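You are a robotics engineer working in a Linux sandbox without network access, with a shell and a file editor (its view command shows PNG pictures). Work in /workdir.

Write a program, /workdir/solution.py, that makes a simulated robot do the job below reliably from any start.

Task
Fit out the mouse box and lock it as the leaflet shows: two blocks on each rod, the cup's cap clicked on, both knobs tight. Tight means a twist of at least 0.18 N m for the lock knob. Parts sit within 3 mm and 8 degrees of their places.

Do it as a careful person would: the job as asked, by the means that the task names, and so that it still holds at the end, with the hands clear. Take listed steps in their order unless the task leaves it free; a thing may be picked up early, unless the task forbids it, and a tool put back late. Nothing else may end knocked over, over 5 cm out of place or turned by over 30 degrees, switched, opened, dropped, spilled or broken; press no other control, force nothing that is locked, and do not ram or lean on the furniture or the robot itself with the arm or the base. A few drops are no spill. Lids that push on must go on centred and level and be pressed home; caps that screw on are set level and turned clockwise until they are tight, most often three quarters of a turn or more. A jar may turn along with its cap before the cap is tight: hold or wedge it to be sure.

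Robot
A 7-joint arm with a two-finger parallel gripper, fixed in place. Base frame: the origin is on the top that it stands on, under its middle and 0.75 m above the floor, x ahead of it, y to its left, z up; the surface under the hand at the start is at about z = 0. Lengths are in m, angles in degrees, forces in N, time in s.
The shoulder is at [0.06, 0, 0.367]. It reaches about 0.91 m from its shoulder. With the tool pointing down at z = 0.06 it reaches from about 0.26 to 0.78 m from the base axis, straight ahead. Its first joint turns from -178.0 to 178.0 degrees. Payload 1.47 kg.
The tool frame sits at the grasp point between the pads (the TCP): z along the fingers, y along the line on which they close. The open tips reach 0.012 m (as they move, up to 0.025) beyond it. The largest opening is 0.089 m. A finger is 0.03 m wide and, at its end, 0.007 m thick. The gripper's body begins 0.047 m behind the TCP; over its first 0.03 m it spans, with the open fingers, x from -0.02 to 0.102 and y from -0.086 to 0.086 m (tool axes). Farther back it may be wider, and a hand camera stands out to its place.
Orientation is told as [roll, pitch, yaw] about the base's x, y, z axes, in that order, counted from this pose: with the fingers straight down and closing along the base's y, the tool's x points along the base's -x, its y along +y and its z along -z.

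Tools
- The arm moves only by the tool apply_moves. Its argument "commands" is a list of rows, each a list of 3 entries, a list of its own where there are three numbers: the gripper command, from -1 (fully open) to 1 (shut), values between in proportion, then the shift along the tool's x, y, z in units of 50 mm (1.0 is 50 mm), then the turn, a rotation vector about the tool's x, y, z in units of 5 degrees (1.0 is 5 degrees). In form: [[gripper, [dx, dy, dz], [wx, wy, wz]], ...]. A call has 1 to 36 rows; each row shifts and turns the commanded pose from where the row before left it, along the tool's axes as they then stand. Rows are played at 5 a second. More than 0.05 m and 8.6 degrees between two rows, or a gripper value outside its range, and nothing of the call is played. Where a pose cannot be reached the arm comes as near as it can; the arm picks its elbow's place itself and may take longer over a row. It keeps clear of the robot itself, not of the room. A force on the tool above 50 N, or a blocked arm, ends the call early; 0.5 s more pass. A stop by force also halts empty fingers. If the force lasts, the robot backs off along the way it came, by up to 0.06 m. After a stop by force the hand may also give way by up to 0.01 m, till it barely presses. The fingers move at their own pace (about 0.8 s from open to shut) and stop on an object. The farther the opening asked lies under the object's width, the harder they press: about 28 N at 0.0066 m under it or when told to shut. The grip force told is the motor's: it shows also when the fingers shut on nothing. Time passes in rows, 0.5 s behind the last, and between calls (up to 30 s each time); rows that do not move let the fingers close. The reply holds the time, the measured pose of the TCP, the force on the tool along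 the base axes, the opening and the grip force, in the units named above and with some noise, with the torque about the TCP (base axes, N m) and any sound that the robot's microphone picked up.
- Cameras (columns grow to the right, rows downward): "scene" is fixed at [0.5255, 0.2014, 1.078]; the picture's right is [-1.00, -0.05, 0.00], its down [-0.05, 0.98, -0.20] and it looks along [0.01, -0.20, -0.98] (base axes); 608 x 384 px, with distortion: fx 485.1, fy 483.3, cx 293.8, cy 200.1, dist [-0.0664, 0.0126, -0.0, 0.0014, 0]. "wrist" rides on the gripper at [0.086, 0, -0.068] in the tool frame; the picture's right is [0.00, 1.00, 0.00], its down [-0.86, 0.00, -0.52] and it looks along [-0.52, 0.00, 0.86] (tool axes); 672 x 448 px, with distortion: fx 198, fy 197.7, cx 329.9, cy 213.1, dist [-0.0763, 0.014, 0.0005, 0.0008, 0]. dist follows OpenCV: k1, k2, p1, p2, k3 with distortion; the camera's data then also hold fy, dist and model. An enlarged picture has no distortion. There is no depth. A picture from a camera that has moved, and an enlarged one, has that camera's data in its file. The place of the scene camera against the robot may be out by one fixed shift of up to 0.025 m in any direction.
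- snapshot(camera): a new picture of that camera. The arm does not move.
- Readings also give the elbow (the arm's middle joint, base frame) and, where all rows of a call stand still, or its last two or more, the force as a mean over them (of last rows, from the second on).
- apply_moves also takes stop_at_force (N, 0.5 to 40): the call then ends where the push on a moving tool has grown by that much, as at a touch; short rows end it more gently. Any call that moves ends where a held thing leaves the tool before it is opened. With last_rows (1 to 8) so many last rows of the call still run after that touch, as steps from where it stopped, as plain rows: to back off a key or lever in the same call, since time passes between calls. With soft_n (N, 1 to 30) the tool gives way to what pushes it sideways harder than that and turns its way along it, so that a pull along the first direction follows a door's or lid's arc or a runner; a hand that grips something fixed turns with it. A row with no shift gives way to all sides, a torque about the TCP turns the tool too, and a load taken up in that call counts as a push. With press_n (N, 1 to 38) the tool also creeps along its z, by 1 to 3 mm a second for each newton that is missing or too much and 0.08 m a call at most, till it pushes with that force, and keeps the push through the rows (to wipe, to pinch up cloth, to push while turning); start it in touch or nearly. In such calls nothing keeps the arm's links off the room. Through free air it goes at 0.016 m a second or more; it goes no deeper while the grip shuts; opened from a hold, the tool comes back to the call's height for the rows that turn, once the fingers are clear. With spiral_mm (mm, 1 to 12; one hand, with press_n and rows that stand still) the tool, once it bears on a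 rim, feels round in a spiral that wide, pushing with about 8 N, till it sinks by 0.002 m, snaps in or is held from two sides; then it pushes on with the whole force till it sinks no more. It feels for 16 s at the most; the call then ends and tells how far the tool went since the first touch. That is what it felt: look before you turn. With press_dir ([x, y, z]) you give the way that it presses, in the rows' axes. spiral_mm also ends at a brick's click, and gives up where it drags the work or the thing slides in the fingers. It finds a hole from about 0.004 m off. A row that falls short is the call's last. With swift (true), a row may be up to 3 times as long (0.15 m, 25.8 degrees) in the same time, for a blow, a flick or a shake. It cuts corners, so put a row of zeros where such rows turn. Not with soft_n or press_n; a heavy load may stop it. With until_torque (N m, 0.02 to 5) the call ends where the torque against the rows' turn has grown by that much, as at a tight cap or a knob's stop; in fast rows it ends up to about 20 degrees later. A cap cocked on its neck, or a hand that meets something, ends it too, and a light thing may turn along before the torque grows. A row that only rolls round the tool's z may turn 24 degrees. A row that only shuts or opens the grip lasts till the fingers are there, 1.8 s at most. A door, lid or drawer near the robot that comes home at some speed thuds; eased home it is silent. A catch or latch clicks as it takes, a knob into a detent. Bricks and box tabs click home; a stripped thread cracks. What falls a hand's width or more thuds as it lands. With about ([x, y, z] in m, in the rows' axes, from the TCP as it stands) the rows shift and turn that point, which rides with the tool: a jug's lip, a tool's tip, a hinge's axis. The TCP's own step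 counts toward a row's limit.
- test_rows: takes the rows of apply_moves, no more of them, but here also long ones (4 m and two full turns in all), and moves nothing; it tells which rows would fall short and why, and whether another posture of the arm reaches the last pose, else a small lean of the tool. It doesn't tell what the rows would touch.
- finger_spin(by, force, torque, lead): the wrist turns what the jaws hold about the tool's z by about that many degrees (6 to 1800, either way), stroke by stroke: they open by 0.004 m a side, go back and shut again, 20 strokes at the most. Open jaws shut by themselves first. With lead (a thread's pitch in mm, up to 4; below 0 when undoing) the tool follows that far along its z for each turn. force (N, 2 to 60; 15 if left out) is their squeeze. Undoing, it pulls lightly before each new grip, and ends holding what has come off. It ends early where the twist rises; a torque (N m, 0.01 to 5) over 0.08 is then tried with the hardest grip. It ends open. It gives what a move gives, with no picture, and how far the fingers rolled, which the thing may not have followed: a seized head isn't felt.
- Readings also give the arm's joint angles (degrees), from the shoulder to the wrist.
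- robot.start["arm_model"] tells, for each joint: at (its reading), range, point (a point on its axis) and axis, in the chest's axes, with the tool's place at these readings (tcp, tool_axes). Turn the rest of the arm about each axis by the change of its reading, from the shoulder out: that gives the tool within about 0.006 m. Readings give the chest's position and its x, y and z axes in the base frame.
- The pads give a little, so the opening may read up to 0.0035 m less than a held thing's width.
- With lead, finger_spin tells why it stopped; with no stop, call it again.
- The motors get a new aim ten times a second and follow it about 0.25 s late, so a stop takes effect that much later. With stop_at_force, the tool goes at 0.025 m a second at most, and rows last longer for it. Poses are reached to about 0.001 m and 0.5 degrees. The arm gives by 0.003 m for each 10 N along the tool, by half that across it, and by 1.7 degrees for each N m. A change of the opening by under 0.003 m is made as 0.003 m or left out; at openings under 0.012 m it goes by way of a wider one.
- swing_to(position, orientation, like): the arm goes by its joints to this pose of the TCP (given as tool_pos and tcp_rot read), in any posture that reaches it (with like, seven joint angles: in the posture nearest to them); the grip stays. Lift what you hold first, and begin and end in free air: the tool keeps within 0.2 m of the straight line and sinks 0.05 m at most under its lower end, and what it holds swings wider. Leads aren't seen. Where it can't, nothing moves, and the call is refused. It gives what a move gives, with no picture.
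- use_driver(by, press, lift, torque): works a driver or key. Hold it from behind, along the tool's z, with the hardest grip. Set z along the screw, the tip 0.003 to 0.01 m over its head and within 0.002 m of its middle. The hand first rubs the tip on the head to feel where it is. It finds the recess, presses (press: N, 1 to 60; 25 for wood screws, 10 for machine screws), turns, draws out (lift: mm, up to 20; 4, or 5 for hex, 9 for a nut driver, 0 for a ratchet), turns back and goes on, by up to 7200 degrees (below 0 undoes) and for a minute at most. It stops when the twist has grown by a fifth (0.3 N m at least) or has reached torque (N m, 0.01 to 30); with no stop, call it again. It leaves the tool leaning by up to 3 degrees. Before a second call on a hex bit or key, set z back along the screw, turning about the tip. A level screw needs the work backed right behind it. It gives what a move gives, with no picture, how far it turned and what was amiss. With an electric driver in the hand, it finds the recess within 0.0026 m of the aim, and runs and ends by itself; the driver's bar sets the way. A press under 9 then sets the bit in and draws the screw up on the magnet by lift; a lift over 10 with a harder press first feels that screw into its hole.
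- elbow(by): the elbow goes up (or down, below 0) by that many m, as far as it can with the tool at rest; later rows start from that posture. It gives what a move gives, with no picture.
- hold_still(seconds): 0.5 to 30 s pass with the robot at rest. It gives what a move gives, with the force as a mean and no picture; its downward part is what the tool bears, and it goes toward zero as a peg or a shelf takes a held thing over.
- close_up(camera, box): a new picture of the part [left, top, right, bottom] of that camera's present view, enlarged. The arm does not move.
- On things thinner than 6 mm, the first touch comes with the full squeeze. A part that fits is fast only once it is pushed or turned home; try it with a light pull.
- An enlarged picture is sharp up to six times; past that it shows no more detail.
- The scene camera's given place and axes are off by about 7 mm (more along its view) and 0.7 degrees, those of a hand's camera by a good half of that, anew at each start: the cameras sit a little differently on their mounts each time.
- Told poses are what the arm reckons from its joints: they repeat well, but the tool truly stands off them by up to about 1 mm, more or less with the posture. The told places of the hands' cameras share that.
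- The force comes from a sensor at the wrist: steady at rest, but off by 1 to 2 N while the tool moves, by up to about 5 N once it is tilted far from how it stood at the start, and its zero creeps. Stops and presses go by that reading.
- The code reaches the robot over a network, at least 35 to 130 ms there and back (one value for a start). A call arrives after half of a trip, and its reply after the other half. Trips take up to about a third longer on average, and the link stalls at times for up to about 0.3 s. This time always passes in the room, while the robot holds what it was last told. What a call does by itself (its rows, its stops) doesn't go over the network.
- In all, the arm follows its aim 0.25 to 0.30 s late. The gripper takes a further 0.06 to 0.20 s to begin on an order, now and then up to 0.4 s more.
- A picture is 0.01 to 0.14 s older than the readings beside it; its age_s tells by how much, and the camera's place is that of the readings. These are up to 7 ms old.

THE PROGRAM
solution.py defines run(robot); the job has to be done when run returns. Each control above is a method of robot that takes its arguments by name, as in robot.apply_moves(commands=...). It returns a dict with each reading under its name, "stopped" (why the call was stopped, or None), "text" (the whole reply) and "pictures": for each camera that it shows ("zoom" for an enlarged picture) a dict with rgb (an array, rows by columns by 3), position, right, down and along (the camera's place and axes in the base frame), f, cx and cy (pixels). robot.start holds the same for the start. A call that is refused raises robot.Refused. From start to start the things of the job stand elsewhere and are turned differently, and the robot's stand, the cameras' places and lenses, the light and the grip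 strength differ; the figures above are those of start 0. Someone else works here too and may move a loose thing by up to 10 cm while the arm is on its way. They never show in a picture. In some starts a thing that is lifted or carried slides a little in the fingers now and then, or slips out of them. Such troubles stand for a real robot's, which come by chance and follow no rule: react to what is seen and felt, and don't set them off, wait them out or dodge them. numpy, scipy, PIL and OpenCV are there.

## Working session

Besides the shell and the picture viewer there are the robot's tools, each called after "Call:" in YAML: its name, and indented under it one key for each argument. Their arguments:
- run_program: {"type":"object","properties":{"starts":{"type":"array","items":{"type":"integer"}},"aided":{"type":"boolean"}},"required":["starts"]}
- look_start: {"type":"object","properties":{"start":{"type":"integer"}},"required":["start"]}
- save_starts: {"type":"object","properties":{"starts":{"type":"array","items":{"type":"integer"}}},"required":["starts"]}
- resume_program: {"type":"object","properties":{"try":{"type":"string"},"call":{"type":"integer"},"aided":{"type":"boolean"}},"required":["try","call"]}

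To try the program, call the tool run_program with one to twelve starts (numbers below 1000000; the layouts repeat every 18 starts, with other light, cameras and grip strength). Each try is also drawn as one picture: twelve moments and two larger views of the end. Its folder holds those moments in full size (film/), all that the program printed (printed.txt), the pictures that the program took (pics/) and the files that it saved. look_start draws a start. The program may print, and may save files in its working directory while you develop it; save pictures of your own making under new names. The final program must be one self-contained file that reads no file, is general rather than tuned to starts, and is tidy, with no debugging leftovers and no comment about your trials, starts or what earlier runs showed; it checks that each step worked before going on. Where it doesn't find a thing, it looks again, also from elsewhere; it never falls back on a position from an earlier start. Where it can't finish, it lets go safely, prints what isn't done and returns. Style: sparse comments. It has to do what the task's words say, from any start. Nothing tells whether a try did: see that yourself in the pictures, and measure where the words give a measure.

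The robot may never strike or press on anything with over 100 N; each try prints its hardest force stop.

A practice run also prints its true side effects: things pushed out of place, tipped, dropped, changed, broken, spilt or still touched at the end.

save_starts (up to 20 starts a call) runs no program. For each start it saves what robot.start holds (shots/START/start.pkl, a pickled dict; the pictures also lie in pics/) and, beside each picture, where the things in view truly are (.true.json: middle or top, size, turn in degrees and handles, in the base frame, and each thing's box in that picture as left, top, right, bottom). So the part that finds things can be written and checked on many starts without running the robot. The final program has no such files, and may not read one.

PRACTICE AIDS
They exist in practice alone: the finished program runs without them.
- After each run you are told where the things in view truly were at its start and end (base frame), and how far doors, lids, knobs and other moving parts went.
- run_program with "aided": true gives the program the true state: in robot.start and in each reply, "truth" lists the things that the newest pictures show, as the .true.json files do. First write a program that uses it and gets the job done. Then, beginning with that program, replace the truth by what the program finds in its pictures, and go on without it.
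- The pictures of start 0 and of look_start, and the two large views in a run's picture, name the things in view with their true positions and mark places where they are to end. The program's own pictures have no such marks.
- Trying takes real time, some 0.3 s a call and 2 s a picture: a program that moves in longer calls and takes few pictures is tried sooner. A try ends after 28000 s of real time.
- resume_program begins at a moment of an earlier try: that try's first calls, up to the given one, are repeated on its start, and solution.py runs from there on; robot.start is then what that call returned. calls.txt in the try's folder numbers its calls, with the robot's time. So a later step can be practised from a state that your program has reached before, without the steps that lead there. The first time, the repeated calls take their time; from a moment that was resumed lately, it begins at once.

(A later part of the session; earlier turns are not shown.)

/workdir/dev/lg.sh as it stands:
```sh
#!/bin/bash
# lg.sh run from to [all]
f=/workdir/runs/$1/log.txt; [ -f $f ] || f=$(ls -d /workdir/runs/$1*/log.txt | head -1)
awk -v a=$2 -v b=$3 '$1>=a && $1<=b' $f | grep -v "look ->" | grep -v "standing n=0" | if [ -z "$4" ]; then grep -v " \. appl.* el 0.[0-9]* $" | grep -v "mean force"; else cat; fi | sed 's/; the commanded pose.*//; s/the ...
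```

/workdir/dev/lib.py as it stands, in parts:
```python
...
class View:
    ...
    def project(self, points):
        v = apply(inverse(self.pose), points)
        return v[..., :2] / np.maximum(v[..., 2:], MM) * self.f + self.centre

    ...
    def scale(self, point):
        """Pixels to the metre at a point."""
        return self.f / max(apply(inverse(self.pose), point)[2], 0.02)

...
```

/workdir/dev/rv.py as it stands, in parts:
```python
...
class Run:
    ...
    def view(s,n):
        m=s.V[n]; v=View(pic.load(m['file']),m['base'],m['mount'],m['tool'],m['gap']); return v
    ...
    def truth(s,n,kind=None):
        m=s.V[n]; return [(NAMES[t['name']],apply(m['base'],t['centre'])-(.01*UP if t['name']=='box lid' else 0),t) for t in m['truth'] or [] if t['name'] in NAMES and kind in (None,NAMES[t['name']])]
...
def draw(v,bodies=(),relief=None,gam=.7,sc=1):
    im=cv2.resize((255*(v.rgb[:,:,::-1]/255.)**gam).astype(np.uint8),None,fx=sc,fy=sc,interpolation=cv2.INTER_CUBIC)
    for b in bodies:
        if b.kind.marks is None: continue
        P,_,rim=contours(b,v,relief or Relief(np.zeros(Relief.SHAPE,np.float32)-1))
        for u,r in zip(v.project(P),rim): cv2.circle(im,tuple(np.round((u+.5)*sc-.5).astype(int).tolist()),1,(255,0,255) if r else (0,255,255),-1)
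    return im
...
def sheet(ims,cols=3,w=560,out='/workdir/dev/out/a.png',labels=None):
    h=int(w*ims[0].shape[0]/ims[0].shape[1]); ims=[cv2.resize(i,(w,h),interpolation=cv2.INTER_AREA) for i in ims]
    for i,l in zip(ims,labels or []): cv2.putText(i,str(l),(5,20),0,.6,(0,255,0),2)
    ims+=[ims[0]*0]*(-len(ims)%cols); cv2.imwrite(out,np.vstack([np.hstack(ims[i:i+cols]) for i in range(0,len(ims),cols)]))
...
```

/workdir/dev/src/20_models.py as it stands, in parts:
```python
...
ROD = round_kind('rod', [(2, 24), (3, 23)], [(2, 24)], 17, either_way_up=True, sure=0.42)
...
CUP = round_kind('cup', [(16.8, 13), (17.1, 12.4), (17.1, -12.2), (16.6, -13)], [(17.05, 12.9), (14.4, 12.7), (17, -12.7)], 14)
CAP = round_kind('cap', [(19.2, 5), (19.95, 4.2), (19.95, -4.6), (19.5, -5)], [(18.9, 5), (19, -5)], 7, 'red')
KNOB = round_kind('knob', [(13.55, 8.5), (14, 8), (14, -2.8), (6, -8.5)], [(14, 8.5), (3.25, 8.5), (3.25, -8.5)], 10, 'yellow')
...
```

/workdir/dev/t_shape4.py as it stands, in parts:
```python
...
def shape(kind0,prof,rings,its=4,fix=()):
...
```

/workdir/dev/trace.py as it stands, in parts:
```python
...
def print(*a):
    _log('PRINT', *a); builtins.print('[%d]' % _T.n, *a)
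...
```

```bash
cd /workdir && python - <<'E'
import sys; sys.path.insert(0,'/workdir/dev')
from rv import *
r=Run('017_start18')
print([t for k,p,t in r.truth(214,ROD)]); print([t for k,p,t in r.truth(423,CUP)])
E
W=180 dev/lg.sh 017_start18 72 120 | grep  "fallen\|inspect" | head -20;  W=180 dev/lg.sh 017_start24 458 603 | grep -v "track_box\|mouth\|elbow\|fetch\|hunt \|note\|best\|inspect (" | head -50; python dev/rv.py 017_start18 75 78 81 84 87 90 93 96 99 plain
```

```text
[{'name': 'bait rod', 'centre': [0.526, -0.159, 0.034], 'size': [0.006, 0.006, 0.048], 'yaw': -53.0, 'tilt': 90, 'foot_top_z': [0.03, 0.038]}, {'name': 'bait rod', 'centre': [0.325, -0.21, 0.029], 'size': [0.006, 0.006, 0.048], 'yaw': 180.0, 'tilt': 0, 'foot_top_z': [0.005, 0.053]}]
[{'name': 'lure cup', 'centre': [0.525, -0.145, 0.05], 'size': [0.034, 0.034, 0.026], 'yaw': -62.0, 'tilt': 103, 'foot_top_z': [0.026, 0.075]}]
 75    8   best -> baffle fallen n=102150 0.77 [ 68.  68. 116.] t89; 0.66 [ 69.  69. 101.] t87; 0.65 [68. 70. 97.] t27; 0.64 [68. 71. 84.] t90; 0.61 [55. 70. 99.] t9; 0.56 [59. 73.
 75    8   inspect ('baffle', array([ 67.8,  68. , 116.3]), 0.03)
 84    8    best -> baffle fallen n=8000 
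 84    8   inspect -> None
 84    8   inspect ('baffle', array([66.3, 43.6, 41. ]), 0.06)
 93    8    best -> baffle fallen n=8000 
 93    8   inspect -> None
 96    8   best -> baffle fallen n=0 
 99    9   best -> baffle fallen n=120870 0.47 [84. 88. 44.] t89; 0.43 [63. 80. 46.] t50; 0.34 [75. 79. 40.] t83; 0.33 [60. 86. 32.] t14; 0.32 [58. 87. 43.] t13; 0.32 [74. 83. 59.]
102    9   best -> baffle fallen n=0 
105   10   best -> baffle fallen n=5130 0.35 [29. 85. 60.] t27; 0.21 [24. 81. 31.] t75; 0.18 [28. 81. 49.] t85; 0.17 [ 9. 82. 41.] t87; 0.10 [ 7. 87. 63.] t88; 0.10 [21. 74. 44.] t
108   10   best -> baffle fallen n=0 
111   10   best -> baffle fallen n=0 
114   10   best -> baffle fallen n=0 
117   10   best -> baffle fallen n=0 
120   10   best -> baffle fallen n=0 
458   92  deliver cap
458   92   INJECT cap 0.55
459   92  PRINT the cap slipped out
472   94   inspect -> cap [-63.4  39.   38.6] tilt 174.4 err [ 0.4 -1.1  2.4] tilt 180
472   96  PRINT the cap cannot be gripped
484   99   inspect -> cap [-63.4  39.2  38.4] tilt 174.1 err [ 0.4 -0.9  2.1] tilt 180
484  101  PRINT the cap cannot be gripped
496  103   inspect -> cap [-63.7  39.1  39.2] tilt 9.3 err [ 0.1 -1.1  2.9] tilt 180
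497  106   reachable -> cost 3.7 to [ -0.2 -34.1  55.6] w 40 in hand [ 0.  0. 20.] lean 4 open 52/52
499  106   refit -> 0.65 cap [-63.2  38.8  39.2] tilt 8.9 err [ 0.7 -1.3  2.9] tilt 180
500  107   reachable -> cost 3.7 to [ -0.2 -34.1  55.6] w 40 in hand [ 0.  0. 20.] lean 4 open 52/52
506  107   look_in_hand -> True 0.00 hand [-0.5 -0.  18.9] axis [ -9.8  -0.3 -56.5] cap [-63.2  38.8  39.2] tilt 8.9 err [ 0.7 -1.3  2.9] tilt 180
507  107  deliver cap
510  107   look_in_hand -> True 0.77 hand [ 0.6  0.2 19.9] axis [ -2.3  -0.4 -57.3] cap [ -0.2 -33.1  83.5] tilt 7.3 err [-0.5 -0.3  2.3] tilt 171
510  107   set_down [  0.1 -35.7  75.9]
514  107    . apply 11 {'stop_at_force': 7} [  0.8 -36.7  84.8] F [-0.4, 0.9, 1.5] gap 40.2 J [-161, -43, 142, 112, 38, 38, -143] el 0.55 ["stopped in row 8: F
515  107    . apply 7 {'stop_at_force': 7} [  0.6 -36.6  84.6] F [-0.6, 0.8, 1.7] gap 40.2 J [-161, -43, 141, 112, 38, 38, -143] el 0.55 ["stopped in row 4: F
517  107    . apply 7 {'stop_at_force': 7} [  4.5 -36.9  82.9] F [-0.8, 0.9, 2.0] gap 40.2 J [-161, -44, 141, 111, 40, 39, -144] el 0.55 ["stopped in row 4: F
517  107   set_down -> False off [ 4.4 -1.2  7.1]
520  108   look_in_hand -> True 0.68 hand [-0.1 -0.3 19. ] axis [ -2.3  -0.4 -57.3] cap [ -0.9 -36.1  85.4] tilt 0.1 err [-0.2 -0.3  1.1] tilt 180
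520  108   set_down [  0.2 -35.4  74.9]
524  108    . apply 11 {'stop_at_force': 7} [  0.2 -35.5  83.1] F [-0.7, 0.9, 1.9] gap 40.2 J [-160, -44, 140, 112, 41, 39, -145] el 0.55 ["stopped in row 9: F
525  108    . apply 7 {'stop_at_force': 7} [ -0.  -35.2  83.1] F [-0.6, 0.8, 1.9] gap 40.2 J [-160, -44, 140, 112, 41, 39, -145] el 0.55 ["stopped in row 4: F
526  108   set_down -> False off [-5.3  2.   7.8]
530  109   look_in_hand -> True 0.70 hand [ 0.3 -0.4 18.7] axis [ -2.4  -0.3 -57.3] cap [ -0.1 -34.3  85.3] tilt 0.5 err [-0.4 -0.6  2.1] tilt 180
530  109   set_down [  0.4 -35.3  74.7]
534  109    . apply 11 {'stop_at_force': 7} [  0.5 -35.   83.1] F [0.0, 0.7, 1.3] gap 40.2 J [-161, -43, 142, 112, 39, 38, -144] el 0.55 ["stopped in row 9: F
535  109    . apply 7 {'stop_at_force': 7} [  0.8 -35.2  83.1] F [-0.1, 0.7, 1.1] gap 40.2 J [-161, -43, 142, 112, 39, 38, -144] el 0.55 ["stopped in row 4: F
536  109   set_down -> False off [-5.6  1.4  7.9]
539  109   look_in_hand -> True 0.64 hand [ 1.2  0.  17.8] axis [ -1.3  -0.3 -57.3] cap [  0.6 -34.3  86.6] tilt 1.0 err [-0.7  0.4  2.4] tilt 177
539  109   set_down [  0.1 -36.2  73.9]
543  109    . apply 11 {'stop_at_force': 7} [  0.5 -37.   82.8] F [-0.6, 0.7, 1.7] gap 40.2 J [-161, -44, 140, 111, 42, 40, -146] el 0.55 ["stopped in row 9: F
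544  109    . apply 7 {'stop_at_force': 7} [  0.4 -36.7  82.7] F [-0.1, 0.7, 1.3] gap 40.2 J [-161, -44, 140, 111, 42, 40, -146] el 0.55 ["stopped in row 4: F
545  109   set_down -> False off [ 0.  -7.2  9. ]
546  109  PRINT the cap does not go in
546  109  put_down 
548  110   . apply 25 {'stop_at_force': 5} [-215.4    9.8   30.6] F [-1.0, 0.9, 1.9] gap 40.2 J [-161, -28, 152, 150, 70, 12, -176] el 0.60 ["stopped in row 19: F
550  110  PRINT the cap was put down
563  112   inspect -> cap [-214.8    9.6   11.3] tilt 4.1 err [ 0.  -0.2  1. ] tilt 180
564  113   reachable -> cost 1.4 to [  0.2 -34.7  56.1] w 40 in hand [ 0.   0.  20.1] lean 4 open 52/52
566  113   refit -> 0.72 cap [-214.7    9.1   11.2] tilt 3.2 err [ 0.1 -0.7  0.9] tilt 180
567  113   reachable -> cost 1.3 to [  0.2 -34.7  56.1] w 40 in hand [ 0.   0.  20.1] lean 3 open 52/52
573  113   look_in_hand -> True 0.44 hand [-1.3 -0.4 20.1] axis [ -1.5  -0.4 -57.3] cap [-213.9   10.1   11.1] tilt 1.7 err [-0.1 -0.8 -0.1] tilt 177
574  113  deliver cap
576  114   look_in_hand -> True 0.73 hand [-5.2 -0.4 24. ] axis [ -2.9  -0.4 -57.2] cap [  0.6 -32.2  79.8] tilt 1.4 err [ 0.3  2.6 -4.4] tilt 176
576  114   set_down [ -0.5 -42.8  79.4]
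580  114    . apply 11 {'stop_at_force': 7} [  0.6 -43.3  81.9] F [-0.3, 0.7, 1.7] gap 39.8 J [-40, 38, 20, 111, -16, 35, 79] el 0.57 ["stopped in row 11: F
580  114   set_down -> True off [ 1.2 -0.5  2.6]
582  114   confirm cap [  1.1 -36.8  58.3] tilt 0.4 err [  0.8  -2.  -25.9] tilt 176
584  114    refit -> 0.40 cap [ -0.6 -36.6  58. ] tilt 0.2 err [-0.9  4.1 -4.2] tilt 180
```

View /workdir/dev/out/a.png

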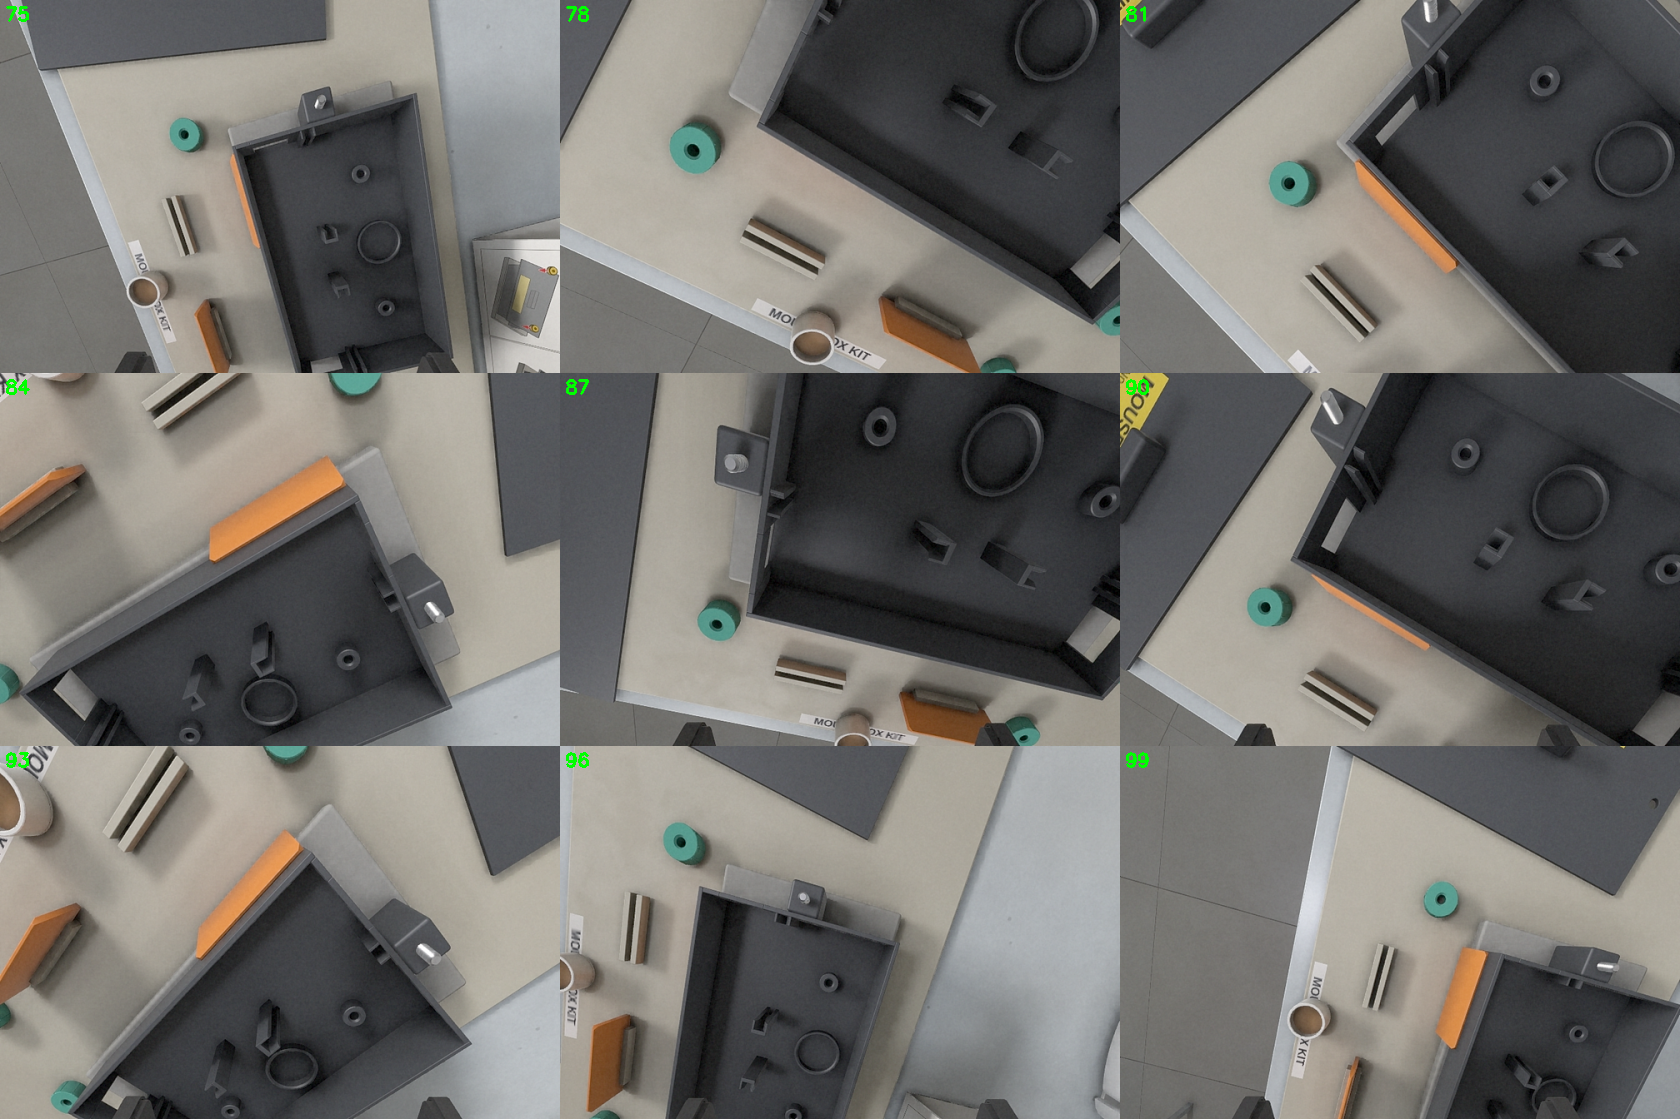

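```bash
cd /workdir && cat > dev/crops.py <<'E'
import sys,re; sys.path.insert(0,'/workdir/dev')
from rv import *
def crop(r,k,p,half,size=300,bodies=()):
    v=r.view(k); u=v.project(p); s=v.scale(p); im=np.pad(draw(v,bodies,gam=.7),((600,600),(600,600),(0,0))); h=int(s*half); x,y=(u+600).astype(int)
    return cv2.resize(im[y-h:y+h,x-h:x+h],(size,size),interpolation=cv2.INTER_CUBIC)
def cases(prefix,kind,test):
    for d in sorted(glob.glob('/workdir/runs/%s*'%prefix)):
        r=Run(d)
        for k in r.V:
            if r.V[k]['in_hand'] is not None or 'file' not in r.V[k]: continue
            for _,p,t in r.truth(k,kind):
                if test(p,t):
                    v=r.view(k); u=v.project(p); h,w=v.rgb.shape[:2]
                    if 50<u[0]<w-50 and 50<u[1]<h-50: yield r,k,p,t,v.scale(p)
if __name__=='__main__':
    ims=[];labels=[]
    for kind,test,n,half in ((ROD,lambda p,t:p[2]<.02,6,.04),(CAP,lambda p,t:t['tilt']>170,4,.028),(CUP,lambda p,t:t['tilt']>170,2,.028),(CUP,lambda p,t:80<t['tilt']<100 and p[2]<.03,6,.03),(KNOB,lambda p,t:t['tilt']>60,6,.025)):
        c=sorted(cases('017',kind,test),key=lambda c:-c[-1]); c=c[:n] if kind is not CUP else c[:3*n:3]
        for r,k,p,t,s in c: ims.append(crop(r,k,p,half)); labels.append('%s/%d'%(r.d[-2:],k))
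    sheet(ims,6,280,labels=labels)
E
python dev/crops.py
```

```text
(no output)
```

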